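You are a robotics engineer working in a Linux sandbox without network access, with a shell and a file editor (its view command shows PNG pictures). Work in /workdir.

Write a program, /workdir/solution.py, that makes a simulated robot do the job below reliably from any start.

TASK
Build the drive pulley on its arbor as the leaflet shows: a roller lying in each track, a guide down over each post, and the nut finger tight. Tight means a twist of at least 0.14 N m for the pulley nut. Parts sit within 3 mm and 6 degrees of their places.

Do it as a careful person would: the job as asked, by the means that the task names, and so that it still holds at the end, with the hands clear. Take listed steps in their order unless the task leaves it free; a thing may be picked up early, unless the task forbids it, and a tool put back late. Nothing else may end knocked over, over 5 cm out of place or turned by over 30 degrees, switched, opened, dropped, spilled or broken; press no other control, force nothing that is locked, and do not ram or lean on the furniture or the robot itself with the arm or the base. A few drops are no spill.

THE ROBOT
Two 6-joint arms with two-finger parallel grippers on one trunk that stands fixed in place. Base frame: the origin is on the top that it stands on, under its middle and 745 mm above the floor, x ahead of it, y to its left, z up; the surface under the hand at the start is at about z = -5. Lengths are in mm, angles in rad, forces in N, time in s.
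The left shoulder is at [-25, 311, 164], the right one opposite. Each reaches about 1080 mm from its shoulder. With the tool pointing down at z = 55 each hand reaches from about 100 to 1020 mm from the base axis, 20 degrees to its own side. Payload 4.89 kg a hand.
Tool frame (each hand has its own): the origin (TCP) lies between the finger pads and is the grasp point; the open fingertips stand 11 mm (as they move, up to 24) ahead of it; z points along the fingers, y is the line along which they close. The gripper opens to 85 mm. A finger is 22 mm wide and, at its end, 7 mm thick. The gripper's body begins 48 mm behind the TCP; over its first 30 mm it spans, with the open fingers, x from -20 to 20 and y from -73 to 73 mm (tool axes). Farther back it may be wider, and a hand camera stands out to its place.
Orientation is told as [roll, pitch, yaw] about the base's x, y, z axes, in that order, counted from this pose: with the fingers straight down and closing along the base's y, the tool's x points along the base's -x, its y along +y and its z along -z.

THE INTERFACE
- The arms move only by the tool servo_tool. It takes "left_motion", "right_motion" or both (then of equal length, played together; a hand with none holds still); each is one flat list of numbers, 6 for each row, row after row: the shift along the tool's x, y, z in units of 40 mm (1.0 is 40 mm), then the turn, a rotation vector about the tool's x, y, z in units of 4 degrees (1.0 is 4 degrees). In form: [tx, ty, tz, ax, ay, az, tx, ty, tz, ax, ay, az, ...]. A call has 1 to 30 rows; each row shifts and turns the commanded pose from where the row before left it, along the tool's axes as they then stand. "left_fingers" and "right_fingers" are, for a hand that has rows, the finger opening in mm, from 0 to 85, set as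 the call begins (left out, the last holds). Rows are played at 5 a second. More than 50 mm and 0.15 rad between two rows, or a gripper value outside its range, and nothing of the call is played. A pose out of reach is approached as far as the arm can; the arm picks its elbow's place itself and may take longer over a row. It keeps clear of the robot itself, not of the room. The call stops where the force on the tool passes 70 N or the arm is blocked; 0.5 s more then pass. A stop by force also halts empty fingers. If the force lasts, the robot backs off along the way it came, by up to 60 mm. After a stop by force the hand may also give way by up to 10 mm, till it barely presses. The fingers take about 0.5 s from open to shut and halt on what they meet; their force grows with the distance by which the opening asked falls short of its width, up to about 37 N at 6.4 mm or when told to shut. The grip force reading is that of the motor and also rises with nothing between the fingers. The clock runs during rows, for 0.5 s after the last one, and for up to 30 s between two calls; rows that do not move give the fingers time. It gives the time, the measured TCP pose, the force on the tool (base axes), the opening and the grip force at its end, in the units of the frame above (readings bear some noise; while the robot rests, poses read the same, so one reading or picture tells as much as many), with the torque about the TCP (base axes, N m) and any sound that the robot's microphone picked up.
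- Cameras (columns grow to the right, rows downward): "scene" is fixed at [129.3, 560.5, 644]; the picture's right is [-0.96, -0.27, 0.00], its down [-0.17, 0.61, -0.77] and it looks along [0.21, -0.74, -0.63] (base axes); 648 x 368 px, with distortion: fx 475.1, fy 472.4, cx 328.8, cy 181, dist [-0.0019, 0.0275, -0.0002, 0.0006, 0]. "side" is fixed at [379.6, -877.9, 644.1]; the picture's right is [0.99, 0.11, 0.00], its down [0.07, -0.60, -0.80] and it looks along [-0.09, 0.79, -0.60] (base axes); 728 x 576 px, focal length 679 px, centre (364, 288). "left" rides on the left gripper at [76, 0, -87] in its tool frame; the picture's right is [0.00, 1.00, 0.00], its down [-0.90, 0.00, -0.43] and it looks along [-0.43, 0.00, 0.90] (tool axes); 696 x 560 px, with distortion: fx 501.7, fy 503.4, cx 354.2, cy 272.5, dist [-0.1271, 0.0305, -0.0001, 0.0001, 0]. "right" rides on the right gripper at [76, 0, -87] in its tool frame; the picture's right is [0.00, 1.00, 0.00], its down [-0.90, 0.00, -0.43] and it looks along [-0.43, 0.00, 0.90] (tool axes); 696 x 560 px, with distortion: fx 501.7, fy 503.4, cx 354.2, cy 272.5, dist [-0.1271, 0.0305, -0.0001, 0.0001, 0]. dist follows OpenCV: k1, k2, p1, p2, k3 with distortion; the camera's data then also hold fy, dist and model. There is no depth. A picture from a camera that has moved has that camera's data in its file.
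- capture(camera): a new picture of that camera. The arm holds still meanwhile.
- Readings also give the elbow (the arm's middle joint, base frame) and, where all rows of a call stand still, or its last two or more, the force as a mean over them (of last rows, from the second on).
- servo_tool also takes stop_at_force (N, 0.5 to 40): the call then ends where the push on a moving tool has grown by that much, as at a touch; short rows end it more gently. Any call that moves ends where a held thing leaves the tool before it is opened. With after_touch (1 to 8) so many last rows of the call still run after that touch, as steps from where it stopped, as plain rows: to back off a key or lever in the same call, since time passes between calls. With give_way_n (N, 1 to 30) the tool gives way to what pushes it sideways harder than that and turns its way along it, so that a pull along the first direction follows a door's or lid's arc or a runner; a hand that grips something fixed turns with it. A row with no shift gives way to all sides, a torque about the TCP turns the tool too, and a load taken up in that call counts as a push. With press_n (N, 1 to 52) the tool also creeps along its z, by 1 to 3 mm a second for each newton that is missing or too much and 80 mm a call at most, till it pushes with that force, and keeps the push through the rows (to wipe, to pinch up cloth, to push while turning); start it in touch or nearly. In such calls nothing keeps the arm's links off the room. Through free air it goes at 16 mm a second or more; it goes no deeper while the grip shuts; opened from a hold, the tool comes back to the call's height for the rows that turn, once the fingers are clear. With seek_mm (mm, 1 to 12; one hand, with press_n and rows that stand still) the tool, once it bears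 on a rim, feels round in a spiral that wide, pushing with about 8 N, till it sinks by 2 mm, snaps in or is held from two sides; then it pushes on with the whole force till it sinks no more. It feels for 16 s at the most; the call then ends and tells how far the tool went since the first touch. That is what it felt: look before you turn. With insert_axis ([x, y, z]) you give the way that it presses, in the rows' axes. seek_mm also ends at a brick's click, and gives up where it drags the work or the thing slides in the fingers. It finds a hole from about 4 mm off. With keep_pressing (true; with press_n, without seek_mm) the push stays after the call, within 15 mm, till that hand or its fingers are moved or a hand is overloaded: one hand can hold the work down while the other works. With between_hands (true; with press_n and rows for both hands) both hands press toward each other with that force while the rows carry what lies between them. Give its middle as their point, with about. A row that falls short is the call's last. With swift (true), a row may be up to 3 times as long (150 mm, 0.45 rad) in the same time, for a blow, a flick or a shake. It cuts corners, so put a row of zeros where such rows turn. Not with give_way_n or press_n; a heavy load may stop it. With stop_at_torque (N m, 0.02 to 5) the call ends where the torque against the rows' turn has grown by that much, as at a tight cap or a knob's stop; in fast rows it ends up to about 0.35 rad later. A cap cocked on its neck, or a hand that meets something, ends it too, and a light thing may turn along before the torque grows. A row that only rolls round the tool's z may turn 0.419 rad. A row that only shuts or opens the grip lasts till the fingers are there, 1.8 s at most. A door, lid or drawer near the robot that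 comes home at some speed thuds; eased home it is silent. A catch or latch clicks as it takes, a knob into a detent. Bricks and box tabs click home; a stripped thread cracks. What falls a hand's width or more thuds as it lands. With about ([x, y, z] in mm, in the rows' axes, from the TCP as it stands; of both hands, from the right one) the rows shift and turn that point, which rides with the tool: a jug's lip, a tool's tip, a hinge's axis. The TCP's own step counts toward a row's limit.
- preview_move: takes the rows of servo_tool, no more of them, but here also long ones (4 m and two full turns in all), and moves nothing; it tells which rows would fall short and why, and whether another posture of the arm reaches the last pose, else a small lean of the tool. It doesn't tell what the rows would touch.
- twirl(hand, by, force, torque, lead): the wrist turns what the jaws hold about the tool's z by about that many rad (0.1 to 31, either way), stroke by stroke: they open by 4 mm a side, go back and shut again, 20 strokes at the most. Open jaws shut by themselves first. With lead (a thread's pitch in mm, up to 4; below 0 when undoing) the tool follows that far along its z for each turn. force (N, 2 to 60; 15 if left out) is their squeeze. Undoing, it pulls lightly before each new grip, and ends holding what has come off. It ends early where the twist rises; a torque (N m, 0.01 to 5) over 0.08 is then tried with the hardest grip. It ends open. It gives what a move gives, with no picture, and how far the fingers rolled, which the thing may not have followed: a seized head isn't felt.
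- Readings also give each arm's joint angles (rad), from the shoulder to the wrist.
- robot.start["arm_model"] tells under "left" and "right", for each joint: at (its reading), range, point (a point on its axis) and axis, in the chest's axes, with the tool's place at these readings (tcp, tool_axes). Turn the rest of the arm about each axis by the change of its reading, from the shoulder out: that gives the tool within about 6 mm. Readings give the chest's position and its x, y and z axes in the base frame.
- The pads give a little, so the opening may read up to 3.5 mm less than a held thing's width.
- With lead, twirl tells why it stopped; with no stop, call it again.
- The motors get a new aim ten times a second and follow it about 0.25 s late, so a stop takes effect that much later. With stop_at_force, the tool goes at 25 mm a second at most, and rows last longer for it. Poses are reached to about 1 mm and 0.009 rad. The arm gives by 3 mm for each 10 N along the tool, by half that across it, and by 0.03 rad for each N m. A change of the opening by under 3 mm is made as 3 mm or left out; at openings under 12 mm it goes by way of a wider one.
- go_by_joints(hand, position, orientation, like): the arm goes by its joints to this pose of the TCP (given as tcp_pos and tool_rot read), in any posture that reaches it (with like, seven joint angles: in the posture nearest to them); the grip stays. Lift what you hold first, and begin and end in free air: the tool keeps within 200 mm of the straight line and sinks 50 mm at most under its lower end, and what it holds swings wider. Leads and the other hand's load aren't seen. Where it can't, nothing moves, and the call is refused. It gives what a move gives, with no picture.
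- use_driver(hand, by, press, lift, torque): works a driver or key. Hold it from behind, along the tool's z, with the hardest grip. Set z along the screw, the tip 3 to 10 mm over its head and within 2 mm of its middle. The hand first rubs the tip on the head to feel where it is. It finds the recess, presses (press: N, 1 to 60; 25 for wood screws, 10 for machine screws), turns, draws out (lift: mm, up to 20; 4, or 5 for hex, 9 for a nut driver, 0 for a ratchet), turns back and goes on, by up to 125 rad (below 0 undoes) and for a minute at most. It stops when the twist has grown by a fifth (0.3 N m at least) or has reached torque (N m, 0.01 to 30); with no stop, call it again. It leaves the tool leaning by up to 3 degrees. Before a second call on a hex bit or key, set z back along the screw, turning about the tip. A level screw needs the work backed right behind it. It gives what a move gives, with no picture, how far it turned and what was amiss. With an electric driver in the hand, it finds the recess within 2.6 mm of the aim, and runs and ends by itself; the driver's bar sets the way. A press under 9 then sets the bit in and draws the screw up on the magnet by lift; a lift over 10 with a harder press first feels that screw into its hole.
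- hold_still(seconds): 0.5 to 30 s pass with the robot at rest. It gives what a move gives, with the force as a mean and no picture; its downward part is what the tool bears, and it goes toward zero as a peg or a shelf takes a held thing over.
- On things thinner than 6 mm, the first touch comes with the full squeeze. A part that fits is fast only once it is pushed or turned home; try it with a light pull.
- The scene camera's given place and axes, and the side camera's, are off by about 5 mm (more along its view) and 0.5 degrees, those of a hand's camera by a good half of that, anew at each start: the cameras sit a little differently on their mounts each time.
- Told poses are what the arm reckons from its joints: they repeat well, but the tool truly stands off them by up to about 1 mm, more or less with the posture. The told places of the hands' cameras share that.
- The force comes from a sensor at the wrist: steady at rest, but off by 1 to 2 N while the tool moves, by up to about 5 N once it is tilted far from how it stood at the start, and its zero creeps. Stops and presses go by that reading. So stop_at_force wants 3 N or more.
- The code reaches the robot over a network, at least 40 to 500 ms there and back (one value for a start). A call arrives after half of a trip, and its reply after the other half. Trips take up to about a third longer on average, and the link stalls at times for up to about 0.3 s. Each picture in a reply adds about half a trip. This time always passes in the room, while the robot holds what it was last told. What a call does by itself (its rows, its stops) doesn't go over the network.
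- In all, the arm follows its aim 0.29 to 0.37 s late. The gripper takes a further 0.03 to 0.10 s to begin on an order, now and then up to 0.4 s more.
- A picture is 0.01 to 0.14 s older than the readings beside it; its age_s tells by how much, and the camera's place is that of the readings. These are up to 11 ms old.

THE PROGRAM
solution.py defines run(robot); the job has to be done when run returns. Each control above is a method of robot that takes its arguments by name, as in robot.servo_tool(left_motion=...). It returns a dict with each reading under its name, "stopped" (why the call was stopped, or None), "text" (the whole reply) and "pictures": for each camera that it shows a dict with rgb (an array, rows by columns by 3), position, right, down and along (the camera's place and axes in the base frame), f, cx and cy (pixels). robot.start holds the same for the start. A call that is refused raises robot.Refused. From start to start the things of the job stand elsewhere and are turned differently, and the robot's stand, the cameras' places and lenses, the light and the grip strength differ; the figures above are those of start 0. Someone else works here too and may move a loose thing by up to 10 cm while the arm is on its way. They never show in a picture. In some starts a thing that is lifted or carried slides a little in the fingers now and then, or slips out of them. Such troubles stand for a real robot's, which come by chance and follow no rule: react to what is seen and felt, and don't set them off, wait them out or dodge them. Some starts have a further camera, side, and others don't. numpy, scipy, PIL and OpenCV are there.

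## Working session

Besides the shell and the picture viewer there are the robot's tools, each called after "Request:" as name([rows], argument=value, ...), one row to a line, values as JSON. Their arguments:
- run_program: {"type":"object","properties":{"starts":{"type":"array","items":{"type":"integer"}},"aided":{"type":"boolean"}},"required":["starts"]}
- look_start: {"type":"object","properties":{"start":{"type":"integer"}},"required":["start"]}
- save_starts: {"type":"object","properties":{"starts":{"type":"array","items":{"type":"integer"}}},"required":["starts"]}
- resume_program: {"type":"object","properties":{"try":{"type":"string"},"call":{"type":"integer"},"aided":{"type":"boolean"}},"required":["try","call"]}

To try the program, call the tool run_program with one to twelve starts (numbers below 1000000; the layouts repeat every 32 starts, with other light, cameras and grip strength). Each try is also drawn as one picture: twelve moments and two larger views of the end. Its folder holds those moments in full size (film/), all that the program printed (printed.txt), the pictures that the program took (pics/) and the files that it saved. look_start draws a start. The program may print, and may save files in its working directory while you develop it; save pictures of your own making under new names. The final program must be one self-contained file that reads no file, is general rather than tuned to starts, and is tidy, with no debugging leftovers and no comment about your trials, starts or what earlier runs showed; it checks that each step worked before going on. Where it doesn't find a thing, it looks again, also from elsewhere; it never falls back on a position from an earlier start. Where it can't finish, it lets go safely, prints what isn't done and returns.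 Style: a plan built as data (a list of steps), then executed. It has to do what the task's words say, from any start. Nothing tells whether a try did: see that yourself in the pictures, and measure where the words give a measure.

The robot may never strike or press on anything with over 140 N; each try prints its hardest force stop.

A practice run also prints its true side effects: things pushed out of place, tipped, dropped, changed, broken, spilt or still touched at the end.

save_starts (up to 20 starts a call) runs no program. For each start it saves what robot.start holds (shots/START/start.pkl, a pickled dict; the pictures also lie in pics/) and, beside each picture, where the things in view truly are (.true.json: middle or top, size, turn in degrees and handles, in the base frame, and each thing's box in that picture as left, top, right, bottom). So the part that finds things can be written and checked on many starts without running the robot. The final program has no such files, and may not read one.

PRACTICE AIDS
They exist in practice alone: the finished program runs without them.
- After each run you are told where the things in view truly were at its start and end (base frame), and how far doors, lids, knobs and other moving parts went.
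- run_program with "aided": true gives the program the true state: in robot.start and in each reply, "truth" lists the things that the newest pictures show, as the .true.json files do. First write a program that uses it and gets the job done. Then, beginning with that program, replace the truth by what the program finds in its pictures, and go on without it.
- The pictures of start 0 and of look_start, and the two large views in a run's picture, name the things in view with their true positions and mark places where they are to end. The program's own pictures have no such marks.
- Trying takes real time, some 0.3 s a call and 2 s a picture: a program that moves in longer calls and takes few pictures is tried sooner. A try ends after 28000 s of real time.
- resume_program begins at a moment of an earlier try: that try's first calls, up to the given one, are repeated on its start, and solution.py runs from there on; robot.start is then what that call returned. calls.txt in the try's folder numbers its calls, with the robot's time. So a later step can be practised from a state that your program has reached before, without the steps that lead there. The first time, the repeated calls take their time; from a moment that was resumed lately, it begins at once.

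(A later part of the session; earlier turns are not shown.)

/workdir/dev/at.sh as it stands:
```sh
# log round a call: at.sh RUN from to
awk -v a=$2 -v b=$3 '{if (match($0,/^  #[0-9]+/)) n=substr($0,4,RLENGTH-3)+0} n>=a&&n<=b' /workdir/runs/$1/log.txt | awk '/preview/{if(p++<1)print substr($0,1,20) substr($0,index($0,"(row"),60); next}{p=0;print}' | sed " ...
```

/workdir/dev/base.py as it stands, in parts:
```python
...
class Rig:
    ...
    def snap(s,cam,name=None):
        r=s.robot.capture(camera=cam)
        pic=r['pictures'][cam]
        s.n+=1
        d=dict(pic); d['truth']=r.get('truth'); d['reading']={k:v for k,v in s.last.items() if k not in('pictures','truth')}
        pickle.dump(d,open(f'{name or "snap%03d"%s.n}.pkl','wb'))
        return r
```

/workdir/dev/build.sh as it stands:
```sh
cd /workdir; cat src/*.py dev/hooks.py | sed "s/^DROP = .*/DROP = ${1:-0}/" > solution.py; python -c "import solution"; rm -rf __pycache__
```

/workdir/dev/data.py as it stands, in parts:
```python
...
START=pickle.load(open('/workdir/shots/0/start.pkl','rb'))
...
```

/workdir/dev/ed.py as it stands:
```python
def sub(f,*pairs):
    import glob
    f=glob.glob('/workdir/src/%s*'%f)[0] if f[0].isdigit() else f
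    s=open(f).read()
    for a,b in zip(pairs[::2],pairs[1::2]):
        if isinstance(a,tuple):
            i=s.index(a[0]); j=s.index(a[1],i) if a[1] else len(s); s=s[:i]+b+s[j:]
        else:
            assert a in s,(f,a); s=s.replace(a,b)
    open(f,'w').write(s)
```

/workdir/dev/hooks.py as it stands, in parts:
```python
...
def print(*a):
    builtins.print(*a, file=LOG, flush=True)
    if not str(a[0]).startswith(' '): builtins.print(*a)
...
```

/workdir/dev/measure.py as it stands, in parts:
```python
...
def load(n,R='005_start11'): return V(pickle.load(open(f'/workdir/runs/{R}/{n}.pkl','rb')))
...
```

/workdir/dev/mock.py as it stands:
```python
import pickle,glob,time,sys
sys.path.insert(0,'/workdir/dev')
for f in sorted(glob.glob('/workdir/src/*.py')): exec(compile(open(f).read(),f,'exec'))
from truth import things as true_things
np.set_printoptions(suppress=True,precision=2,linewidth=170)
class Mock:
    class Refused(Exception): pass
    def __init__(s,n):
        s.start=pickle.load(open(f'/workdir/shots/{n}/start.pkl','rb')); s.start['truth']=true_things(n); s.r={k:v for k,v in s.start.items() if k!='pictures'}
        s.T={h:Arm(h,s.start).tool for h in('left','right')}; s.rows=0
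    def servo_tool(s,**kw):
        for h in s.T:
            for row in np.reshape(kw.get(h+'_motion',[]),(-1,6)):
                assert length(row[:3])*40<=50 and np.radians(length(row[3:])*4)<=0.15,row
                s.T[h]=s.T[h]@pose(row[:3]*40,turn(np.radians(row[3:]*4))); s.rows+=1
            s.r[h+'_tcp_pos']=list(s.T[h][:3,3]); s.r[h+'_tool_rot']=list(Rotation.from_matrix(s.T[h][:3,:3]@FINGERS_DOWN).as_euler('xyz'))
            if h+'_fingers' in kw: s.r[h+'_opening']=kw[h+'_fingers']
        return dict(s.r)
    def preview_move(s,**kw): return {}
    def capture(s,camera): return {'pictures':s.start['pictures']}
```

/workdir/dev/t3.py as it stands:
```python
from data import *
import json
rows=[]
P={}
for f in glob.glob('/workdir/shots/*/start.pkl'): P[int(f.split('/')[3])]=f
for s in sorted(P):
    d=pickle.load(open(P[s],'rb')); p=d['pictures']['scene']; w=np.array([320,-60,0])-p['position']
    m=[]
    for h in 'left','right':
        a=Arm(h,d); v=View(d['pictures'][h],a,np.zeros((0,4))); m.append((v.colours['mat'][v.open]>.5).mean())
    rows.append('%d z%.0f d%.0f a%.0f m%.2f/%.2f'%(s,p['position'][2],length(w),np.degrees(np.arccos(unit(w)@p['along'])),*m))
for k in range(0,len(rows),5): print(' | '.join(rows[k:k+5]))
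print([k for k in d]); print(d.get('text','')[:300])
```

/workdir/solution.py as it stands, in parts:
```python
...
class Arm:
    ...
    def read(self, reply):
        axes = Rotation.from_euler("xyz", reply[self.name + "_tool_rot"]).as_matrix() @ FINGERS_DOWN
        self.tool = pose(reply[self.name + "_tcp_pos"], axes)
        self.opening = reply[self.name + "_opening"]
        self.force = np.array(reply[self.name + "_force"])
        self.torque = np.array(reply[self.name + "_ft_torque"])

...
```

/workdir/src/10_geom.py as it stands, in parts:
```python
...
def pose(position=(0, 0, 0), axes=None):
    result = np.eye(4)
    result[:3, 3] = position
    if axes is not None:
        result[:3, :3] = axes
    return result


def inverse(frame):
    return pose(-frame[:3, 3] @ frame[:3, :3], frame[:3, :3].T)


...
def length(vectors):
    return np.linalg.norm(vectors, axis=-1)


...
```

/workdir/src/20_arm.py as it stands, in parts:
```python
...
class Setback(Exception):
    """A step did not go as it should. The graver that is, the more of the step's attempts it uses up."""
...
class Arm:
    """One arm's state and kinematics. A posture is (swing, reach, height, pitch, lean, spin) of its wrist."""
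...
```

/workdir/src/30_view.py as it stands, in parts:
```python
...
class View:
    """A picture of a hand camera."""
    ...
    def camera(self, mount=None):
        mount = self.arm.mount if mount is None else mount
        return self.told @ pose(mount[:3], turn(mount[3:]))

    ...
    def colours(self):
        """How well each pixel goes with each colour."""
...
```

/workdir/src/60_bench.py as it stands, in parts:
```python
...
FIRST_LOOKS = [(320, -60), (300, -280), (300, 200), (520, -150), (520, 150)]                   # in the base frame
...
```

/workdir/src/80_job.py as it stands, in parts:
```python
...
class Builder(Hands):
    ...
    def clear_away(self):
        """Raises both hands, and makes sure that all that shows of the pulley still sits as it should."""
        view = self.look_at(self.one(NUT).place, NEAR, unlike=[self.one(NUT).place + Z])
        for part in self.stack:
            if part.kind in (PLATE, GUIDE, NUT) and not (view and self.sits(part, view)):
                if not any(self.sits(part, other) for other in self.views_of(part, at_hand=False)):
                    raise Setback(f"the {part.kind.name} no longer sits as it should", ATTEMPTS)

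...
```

```bash
cd /workdir/dev; python - <<'E'
from ed import sub
sub('60','''        camera = self.robot.start["pictures"]["scene"]    # it is trained on the work
        sight = np.linspace(camera["position"], camera["position"] + 2000 * np.array(camera["along"]), 200)
        if sight[length(sight[:, :2] - FIRST_LOOKS[0]).argmin(), 2] > 620:
            raise Setback("the work lies on a top high above the robot's shoulders", np.inf)
''','''        scene_is_high = self.robot.start["pictures"]["scene"]["position"][2] > 1000
        if scene_is_high and all(self.snap(arm).colours["mat"].mean() < 0.15 for arm in self.arms):
            raise Setback("neither hand sees the table's mat; the work seems to lie high above the robot", np.inf)
''')
E
sh build.sh; sed -i "s/(v.colours\['mat'\]\[v.open\]>.5).mean()/v.colours['mat'].mean()/" t3.py; ./py t3.py | tr '|' '\n' | grep -E "z1[0-9]{3}"; cat > t4.py <<'E'
from data import *
import json
o=[]
for r in sorted(glob.glob('/workdir/runs/0[34]*/pics/000_left.json')):
    m=[]
    for h in 'left','right':
        j=json.load(open(r.replace('left',h))); j['rgb']=cv2.imread(r.replace('left',h).replace('.json','.png'))[:,:,::-1]
        a=Arm(h,START); A=np.array([j['right'],j['down'],j['along']]).T; p=START['pictures'][h]
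        a.tool=pose(j['position'],A)@inverse(pose(p['position'],np.array([p['right'],p['down'],p['along']]).T))@a.tool
        m.append(View(j,a,np.zeros((0,4))).colours['mat'].mean())
    o.append((round(float(max(m)),2),r.split('/')[3]))
print(sorted(o)[:9],len(o))
E
./py t4.py; for a in "118 262 280" "119 298 312" "120 210 224"; do set -- $a; echo "== $1"; sh at.sh 045_start$1 $2 $3 130 | grep -v "preview\|measure_stack" | grep "study\|examine\|^!\|fingers\|reach_for" | head -9; done
```

```text
 1 z1274 d1581 a29 m0.02/0.00 
 4 z1009 d1385 a3 m0.53/0.55
 33 z1186 d1483 a31 m0.01/0.00 
47 z1364 d1571 a28 m0.02/0.08 
 97 z1329 d1605 a28 m0.05/0.00
111 z1384 d1659 a27 m0.00/0.05 
 115 z1168 d1176 a8 m0.58/0.46 
[(0.01, '037_start79'), (0.05, '045_start111'), (0.27, '039_start86'), (0.43, '045_start118'), (0.48, '039_start90'), (0.48, '039_start96'), (0.5, '037_start75'), (0.53, '039_start87'), (0.53, '039_start95')] 34
== 118
  view 56 right reach_for
 > reach_for roller weight [496.74 104.98   0.49] moved [-0.11 -0.   -0.66] [0.  0.  0.2] foot -0.1 m 0.89 ('right', (0.7), 31, Tr
! #271 v56 take: the fingers missed the roller weight
 > study plate[452 216  -9]0.84 roller[488  48   0]0.78
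 > study roller[488  48   0]0.73
  view 59 right reach_for
 > reach_for roller weight [487.51  48.17   1.78] moved [-0.01  0.19  1.59] [-1.   0.8 -0.6] foot 1.2 m 0.91 ('right', (0.4), 31, 
== 119
  view 63 left reach_for
 > reach_for roller weight [ 414.2  -104.61    8.23] moved [ 0.06 -0.    1.32] [ 0.1 -0.3 -0.5] foot 1.3 m 0.88 ('left', (0.3), 31
! #305 v63 take: the fingers missed the roller weight
 > study guide[433 -39   6]0.80 roller[396 -50   7]0.84
 > study guide[433 -39   6]0.88 roller[396 -51   7]0.76 nut[205 -32   4]0.57
== 120
  view 49 right reach_for
 > reach_for roller weight [ 584.57 -327.59    2.67] moved [0.   0.12 0.15] [ 0.1 -0.  -0.6] foot 0.3 m 0.90 ('right', (0.3), 31, 
! #217 v49 take: the fingers missed the roller weight
 > study washer[ 468 -317    8]0.92 guide[ 564 -282    1]0.82 roller[ 622 -282    2]0.77 roller[ 507 -167    3]0.60
 > study washer[ 467 -318    9]0.93 guide[ 564 -282    1]0.86 roller[ 622 -283    2]0.88 roller[ 507 -167    2]0.71
```

```bash
cd /workdir/dev; python - <<'E'
from ed import sub
sub('60','.mean() < 0.15 for arm','.mean() < 0.35 for arm')
E
cd /workdir; cat src/*.py > solution.py; cp solution.py bak/v10.py; python -c "import solution"; rm -rf __pycache__; cat src/20_arm.py; awk 'length>125' solution.py | wc -l
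```

```text
# ---------------------------------------------------------------- the arms

FINGERS_DOWN = np.diag([-1.0, 1.0, -1.0])
CAMERA_TILT = 0.444
CAMERA_PLACE = np.array([76.0, 0.0, -87.0])
CAMERA_AXIS = np.array([-np.sin(CAMERA_TILT), 0.0, np.cos(CAMERA_TILT)])
UPPER_ARM, FOREARM, SIDE_OFFSET, WRIST_LINK, TOOL_LENGTH = 425.0, 392.0, 134.0, 100.0, 242.0
WIDE_OPEN = 85.0
GIVE = 0.3    # mm for each newton
SLOP = np.repeat([0.7, 0.006], 3)


class Setback(Exception):
    """A step did not go as it should. The graver that is, the more of the step's attempts it uses up."""

    def __init__(self, reason, gravity=1):
        super().__init__(reason)
        self.gravity = gravity


def fingertip(opening):
    """How far the fingertips stand ahead of the TCP."""
    return np.interp(opening, [0, 20, 28, 38, 50, 70, 85], [24.1, 24.0, 23.6, 22.6, 20.8, 16.0, 10.7])


def grid(xs, ys, zs):
    return np.stack(np.meshgrid(xs, ys, zs), -1).reshape(-1, 3).astype(float)


def balls(centres, radius):
    return np.concatenate([centres, np.full(centres.shape[:-1] + (1,), float(radius))], -1)


def capsule(start, end, radius, count):
    return balls(np.moveaxis(np.linspace(start, end, count), 0, -2), radius)


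def hand_balls(opening):
    """The gripper as balls (x, y, z, radius) in the tool frame."""
    across = np.linspace(-11, 11, 7)
    finger = np.vstack([balls(grid(across, [0, 3.5, 7], [0]), 0),
                        balls(grid(across, [0, 7], [-3]), 0),
                        balls(grid(across[::2], [0, 7], [-8, -14, -21, -29, -37]), 0),
                        balls(grid([-5, 0, 5], [13.5], [-8, -14, -21, -29, -37]), 0),
                        capsule([-8, 11, -50], [-8, 24, -54], 11, 2), capsule([8, 11, -50], [8, 24, -54], 11, 2)])
    finger[:, :3] += [0, opening / 2, fingertip(opening)]
    finger = np.vstack([finger, capsule([0, opening / 2 + 20, fingertip(opening) - 64], [0, 56, -76], 18, 3)])
    return np.vstack([finger, finger * [1, -1, 1, 1], capsule([0, -18, -70], [0, 18, -70], 22, 3),
                      capsule([0, 0, -120], [0, 0, -180], 41, 3), capsule([82, 0, -101], [55, 0, -115], 20, 2),
                      capsule([-44, 0, -97], [-44, 0, -112], 21, 2)])


MAST = np.vstack([capsule([0, 0, 10], [0, 0, 50], 55, 3), capsule([-80, 0, 100], [55, 0, 92], 34, 6),
                  capsule([-15, 0, 120], [-160, 0, 740], 30, 20), capsule([-130, 0, 840], [-100, 0, 840], 80, 2)])


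def gap_between(these, those):
    """The least gap between two sets of balls, for each pose."""
    offsets = these[..., :, None, :3] - those[..., None, :, :3]
    return (length(offsets) - these[..., :, None, 3] - those[..., None, :, 3]).min((-1, -2))


class Arm:
    """One arm's state and kinematics. A posture is (swing, reach, height, pitch, lean, spin) of its wrist."""

    def __init__(self, name, start):
        self.name = name
        self.base = np.add(start["chest position"], start["arm_model"][name]["point"][0])
        self.mirror = np.array([1, -np.sign(self.base[1]), 1])
        self.mount = np.zeros(6)    # how its camera sits off its told place
        self.whites = []            # how grey has looked to that camera
        self.load = None            # the held Thing, with its frame in the tool's
        self.grasp = None           # how that was taken
        self.read(start)
        self.aim = self.tool        # the commanded pose

    def read(self, reply):
        axes = Rotation.from_euler("xyz", reply[self.name + "_tool_rot"]).as_matrix() @ FINGERS_DOWN
        self.tool = pose(reply[self.name + "_tcp_pos"], axes)
        self.opening = reply[self.name + "_opening"]
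        self.force = np.array(reply[self.name + "_force"])
        self.torque = np.array(reply[self.name + "_ft_torque"])

    def reckon_aim(self, intended):
        """The tool rests a little off the commanded pose, which is therefore not told by one reading."""
        offset = np.r_[(intended - self.tool)[:3, 3], turn_of(intended[:3, :3] @ self.tool[:3, :3].T)]
        self.aim = nudged(self.tool, 0.8 * np.clip(offset, -SLOP, SLOP))

    def reckon_aim_pressed(self):
        """After the robot has pressed downwards by itself, the commanded pose lies deeper by what the arm gives."""
        self.aim = shifted(self.tool, -GIVE * max(self.force[2], 0) * Z)

    @property
    def holds(self):
        """Whether it has a load, and that is still between the fingers."""
        return bool(self.load) and self.opening > self.grasp.width - 2.5

    @property
    def held(self):
        """Its load, where that is now."""
        return Thing(self.load.kind, self.tool @ self.load.frame)

    @staticmethod
    def _axes(swing, pitch):
        ahead = np.stack([np.cos(swing), np.sin(swing), 0 * swing], -1)
        link = ahead * np.cos(pitch)[..., None] - Z * np.sin(pitch)[..., None]
        return ahead, np.cross(Z, ahead), link

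    def posture(self, tools):
        along, side = tools[..., :3, 2] * self.mirror, tools[..., :3, 0] * self.mirror
        wrist = (tools[..., :3, 3] - self.base) * self.mirror - TOOL_LENGTH * along
        reach = np.sqrt(np.maximum(wrist[..., 0] ** 2 + wrist[..., 1] ** 2 - SIDE_OFFSET ** 2, 1))
        swing = wrapped(np.arctan2(wrist[..., 1], wrist[..., 0]) - np.arctan2(SIDE_OFFSET, reach))
        pitch = np.arctan2(-along[..., 0] * np.cos(swing) - along[..., 1] * np.sin(swing), -along[..., 2])
        _, inward, link = self._axes(swing, pitch)
        lean = np.arcsin(np.clip(-np.sum(along * inward, -1), -1, 1))
        spin = np.arctan2(np.sum(side * np.cross(link, along), -1), -np.sum(side * link, -1))
        return np.stack([swing, reach, wrist[..., 2], pitch, lean, spin], -1)

    def tools(self, postures):
        swing, reach, height, pitch, lean, spin = np.moveaxis(postures[..., None], -2, 0)
        ahead, inward, link = self._axes(swing[..., 0], pitch[..., 0])
        along = -np.cross(link, inward) * np.cos(lean) - inward * np.sin(lean)
        side = -link * np.cos(spin) + np.cross(link, along) * np.sin(spin)
        place = ahead * reach + inward * SIDE_OFFSET + Z * height + TOOL_LENGTH * along
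        side, along = side * self.mirror, along * self.mirror
        result = np.tile(np.eye(4), postures.shape[:-1] + (1, 1))
        result[..., :3, :] = np.stack([side, np.cross(along, side), along, place * self.mirror + self.base], -1)
        return result

    def leeway(self, tools):
        """How far each pose lies within the arm's range; angles count as arcs of 200 mm radius."""
        swing, reach, height, pitch, lean, spin = np.moveaxis(self.posture(tools), -1, 0)
        span = np.hypot(reach - WRIST_LINK * np.cos(pitch), height + WRIST_LINK * np.sin(pitch))
        return np.min([reach - 115, span - 155, UPPER_ARM + FOREARM - 5 - span,
                       200 * (2.93 - abs(swing)), 200 * (1.23 - abs(lean)), 200 * (2.98 - abs(spin))], axis=0)

    def link_balls(self, tools):
        """The links as balls, for each tool pose: those up to the elbow, the forearm, and the wrist."""
        swing, reach, height, pitch = np.moveaxis(self.posture(tools)[..., :4, None], -2, 0)
        ahead, inward, link = self._axes(swing[..., 0], pitch[..., 0])
        ahead, inward, link = ahead * self.mirror, inward * self.mirror, link * self.mirror
        wrist = self.base + ahead * reach + Z * height + inward * SIDE_OFFSET
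        reach, height = reach - WRIST_LINK * np.cos(pitch), height + WRIST_LINK * np.sin(pitch)
        span = np.hypot(reach, height)
        cosine = (UPPER_ARM ** 2 + span ** 2 - FOREARM ** 2) / (2 * UPPER_ARM * span)
        slope = np.arctan2(reach, height) - np.arccos(np.clip(cosine, -1, 1))
        base = self.base + 0 * ahead
        elbow = base + UPPER_ARM * (ahead * np.sin(slope) + Z * np.cos(slope))
        end, along = base + ahead * reach + Z * height, tools[..., :3, 2]
        upper = [capsule(base - 155 * Z, base - 125 * Z, 72, 2), capsule(base - 90 * Z, base + 25 * Z, 62, 4),
                 capsule(base + 50 * inward, base + 155 * inward, 62, 4),
                 capsule(base + 138 * inward, elbow + 138 * inward, 52, 10),
                 capsule(elbow + 20 * inward, elbow + 150 * inward, 60, 4)]
        lower = [capsule(end - 15 * inward, end + 125 * inward, 42, 4), capsule(wrist - 110 * link, wrist, 42, 3),
                 capsule(wrist - 25 * along, wrist + 35 * along, 42, 2)]
        return np.concatenate(upper, -2), capsule(elbow, end, 42, 10), np.concatenate(lower, -2)

    def all_balls(self, tool):
        hand = hand_balls(WIDE_OPEN)
        hand = np.vstack([hand[hand[:, 3] > 0], capsule([0, -48, 0], [0, 48, 0], 22, 3)])
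        return np.vstack([*self.link_balls(tool), np.c_[carry_points(tool, hand[:, :3]), hand[:, 3]]])
3
```

View /workdir/runs/045_start112/film.png

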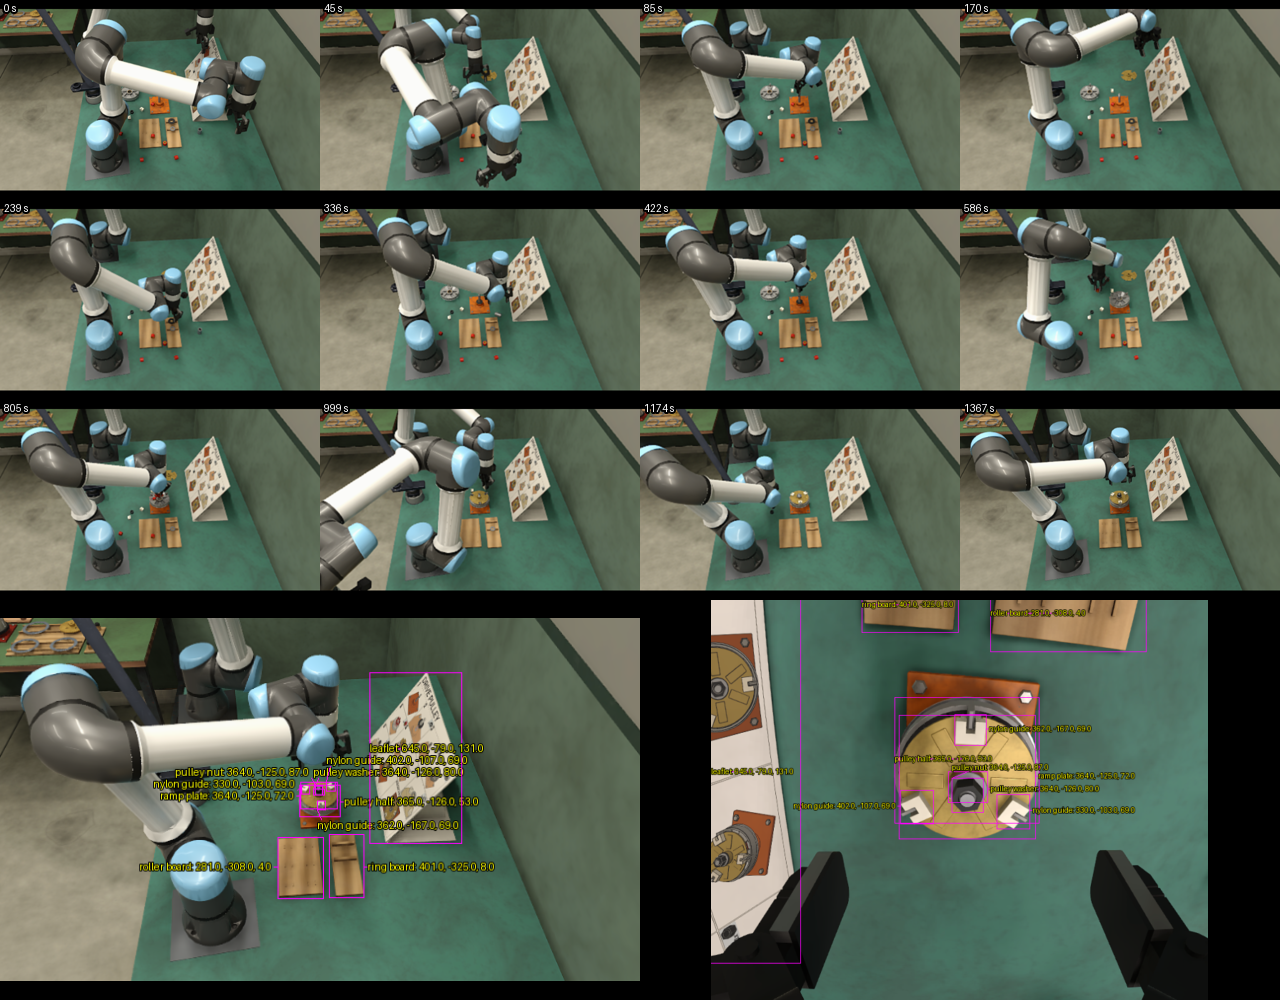

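```bash
cd /workdir/dev; python - <<'E'
from ed import sub
s=open('../src/80_job.py').read()
if 'Raises both hands' in s:
    sub('80','"""Raises both hands, and makes sure that all that shows of the pulley still sits as it should."""','"""Stands clear of the pulley, and makes sure that all that shows of it still sits as it should."""')
E
cd /workdir; awk 'length>125{print FILENAME": "FNR": "length}' src/*.py; cat src/*.py > solution.py; cp solution.py bak/v10.py; python -c "import solution; print('ok')"; rm -rf __pycache__; grep -c "" solution.py; grep -n -i "open(\|pickle\|truth\|DEV\b\|print(" solution.py; grep -n "scene_is_high" solution.py
```

```text
src/60_bench.py: 101: 126
src/60_bench.py: 142: 126
src/80_job.py: 222: 129
ok
1973
1969:            print(f"Could not {words}: {setback}.")
1971:            print("Not done: " + "; ".join(words for words, *_ in PLAN[number:]) + ".")
1973:    print("The pulley is built.")
1158:        scene_is_high = self.robot.start["pictures"]["scene"]["position"][2] > 1000
1159:        if scene_is_high and all(self.snap(arm).colours["mat"].mean() < 0.35 for arm in self.arms):
```

Request:
run_program(starts=[121,122,123,124,125,126,127,128,129,130])

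```text
start 121: the simulator could not run this start; take another

start 122: the simulator could not run this start; take another

start 123: the simulator could not run this start; take another

start 124: the simulator could not run this start; take another

start 125: the simulator could not run this start; take another

start 126: the simulator could not run this start; take another

start 127: the simulator could not run this start; take another

start 128: the simulator could not run this start; take another

start 129: the program ran to its end; ended at 1 s after 2 calls; force stops 0; side effects: none; picture: runs/047_start129/film.png
truly, at the start (base frame, mm): black spacer ring middle [359.0, -205.0, 760.0], turned -86.0 degrees; steel bush middle [441.0, -348.0, 758.0], turned -147.0 degrees; pulley half middle [242.0, 105.0, 762.0], turned 49.0 degrees; ramp plate middle [290.0, 317.0, 747.0], turned -73.0 degrees; pulley washer middle [362.0, -255.0, 760.0], turned -86.0 degrees; roller weight middle [141.0, -131.0, 750.0], turned -33.0 degrees; roller weight middle [405.0, -21.0, 750.0], turned -41.0 degrees; roller weight middle [249.0, -287.0, 758.0], turned -98.0 degrees; roller weight middle [215.0, -133.0, 750.0], turned -105.0 degrees; roller weight middle [99.0, -179.0, 750.0], turned -42.0 degrees; roller weight middle [139.0, 19.0, 750.0], turned -109.0 degrees; nylon guide middle [453.0, 86.0, 749.0], turned -179.0 degrees; nylon guide middle [433.0, -144.0, 749.0], turned 119.0 degrees; nylon guide middle [163.0, -418.0, 749.0], turned 80.0 degrees; pulley nut middle [415.0, -90.0, 746.0], turned 15.0 degrees
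truly, at the end (base frame, mm): black spacer ring middle [359.0, -205.0, 760.0], turned -86.0 degrees; steel bush middle [441.0, -348.0, 758.0], turned -147.0 degrees; pulley half middle [242.0, 105.0, 762.0], turned 49.0 degrees; ramp plate middle [290.0, 317.0, 747.0], turned -73.0 degrees; pulley washer middle [362.0, -255.0, 760.0], turned -86.0 degrees; roller weight middle [141.0, -131.0, 750.0], turned -33.0 degrees; roller weight middle [405.0, -21.0, 750.0], turned -41.0 degrees; roller weight middle [249.0, -287.0, 758.0], turned -98.0 degrees; roller weight middle [215.0, -133.0, 750.0], turned -105.0 degrees; roller weight middle [99.0, -179.0, 750.0], turned -42.0 degrees; roller weight middle [139.0, 19.0, 750.0], turned -109.0 degrees; nylon guide middle [453.0, 86.0, 749.0], turned -179.0 degrees; nylon guide middle [433.0, -144.0, 749.0], turned 119.0 degrees; nylon guide middle [163.0, -418.0, 749.0], turned 80.0 degrees; pulley nut middle [415.0, -90.0, 746.0], turned 15.0 degrees
Could not find the arbor: neither hand sees the table's mat; the work seems to lie high above the robot.
Not done: find the arbor; find the leaflet's stand; calibrate the hand cameras; look the table over; make room round the arbor; put the spacer ring on the arbor; put the bush on the spacer ring; press the pulley half onto the bush; lay a roller in track 1; lay a roller in track 2; lay a roller in track 3; lay a roller in track 4; lay a roller in track 5; lay a roller in track 6; make sure that no roller has been upset; put the ramp plate on; push a guide down over post 1; push a guide down over post 2; push a guide down over post 3; put the washer on; screw the nut on finger tight; clear the hands away and check the pulley.

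start 130: the simulator could not run this start; take another
```

```bash
cd /workdir/runs; for d in 046_* 047_*; do echo "$d sol $(stat -c %y $d/solution.py | cut -c12-19) $(wc -c < $d/solution.py) pics $(ls $d/pics | grep -c png) last $(ls -t $d/pics/* | head -1 | xargs stat -c %y | cut -c12-19) $(ls $d | tr '\n' ' ')"; done; free -m | head -2; ps aux --sort=-rss | head -6 | cut -c1-170; ps aux | grep kswapd0 | head -1
```

```text
046_* sol   pics 0 last  
047_start121 sol 20:37:18 102963 pics 83 last 00:00:00 pics printed.txt solution.py 
047_start122 sol 20:37:32 102963 pics 80 last 00:00:00 pics printed.txt solution.py 
047_start123 sol 20:37:18 102963 pics 80 last 00:00:00 pics printed.txt solution.py 
047_start124 sol 20:37:24 102963 pics 79 last 00:00:00 pics printed.txt solution.py 
047_start125 sol 20:37:18 102963 pics 80 last 00:00:00 pics printed.txt solution.py 
047_start126 sol 20:37:25 102963 pics 87 last 00:00:00 pics printed.txt solution.py 
047_start127 sol 20:37:17 102963 pics 62 last 00:00:00 pics printed.txt solution.py 
047_start128 sol 20:37:25 102963 pics 76 last 00:00:00 pics printed.txt solution.py 
047_start129 sol 20:37:36 102963 pics 6 last 00:00:00 calls.txt film film.png pics printed.txt solution.py 
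047_start130 sol 20:37:31 102963 pics 85 last 00:00:00 pics printed.txt solution.py 
               total        used        free      shared  buff/cache   available
Mem:            3984         368        3628          13         224        3616
USER       PID %CPU %MEM    VSZ   RSS TTY      STAT START   TIME COMMAND
root         1  0.4  0.3  67456 14508 ?        S<Ll 00:07   6:08 /process_api --firecracker-init --addr 0.0.0.0:2024 --max-ws-buffer-size 32768 --block-local-connections 
agent    17230  0.0  0.1   7112  4208 ?        R    20:54   0:00 ps aux --sort=-rss
agent      449  0.0  0.0   6100  3576 ?        Ss   00:07   0:00 bash /dev/fd/3
agent    17232  0.0  0.0   7696  3392 ?        S    20:54   0:00 cut -c1-170
root        51  2.1  0.0      0     0 ?        S    00:07  26:16 [kswapd0]stat: cannot statx '046_*/solution.py': No such file or directory
bash: 046_*/solution.py: No such file or directory
ls: cannot access '046_*/pics': No such file or directory
ls: cannot access '046_*/pics/*': No such file or directory
stat: missing operand
Try 'stat --help' for more information.
ls: cannot access '046_*': No such file or directory
```

```bash
cd /workdir/runs; wc -c 047_*/printed.txt | cat; for d in 047_start12[1-8] 047_start130; do echo -n "$(stat -c %y $d/pics | cut -c12-19) "; done; echo; df -h /workdir | tail -1; ls 047_start121/pics | tail -2
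```

```text
  0 047_start121/printed.txt
  0 047_start122/printed.txt
  0 047_start123/printed.txt
  0 047_start124/printed.txt
  0 047_start125/printed.txt
  0 047_start126/printed.txt
  0 047_start127/printed.txt
  0 047_start128/printed.txt
737 047_start129/printed.txt
  0 047_start130/printed.txt
737 total
20:51:26 20:51:34 20:51:28 20:51:32 20:51:23 20:51:25 20:51:24 20:51:31 20:51:21 
/dev/vda        252G   13G   69G  16% /
407_right.json
407_right.png
```

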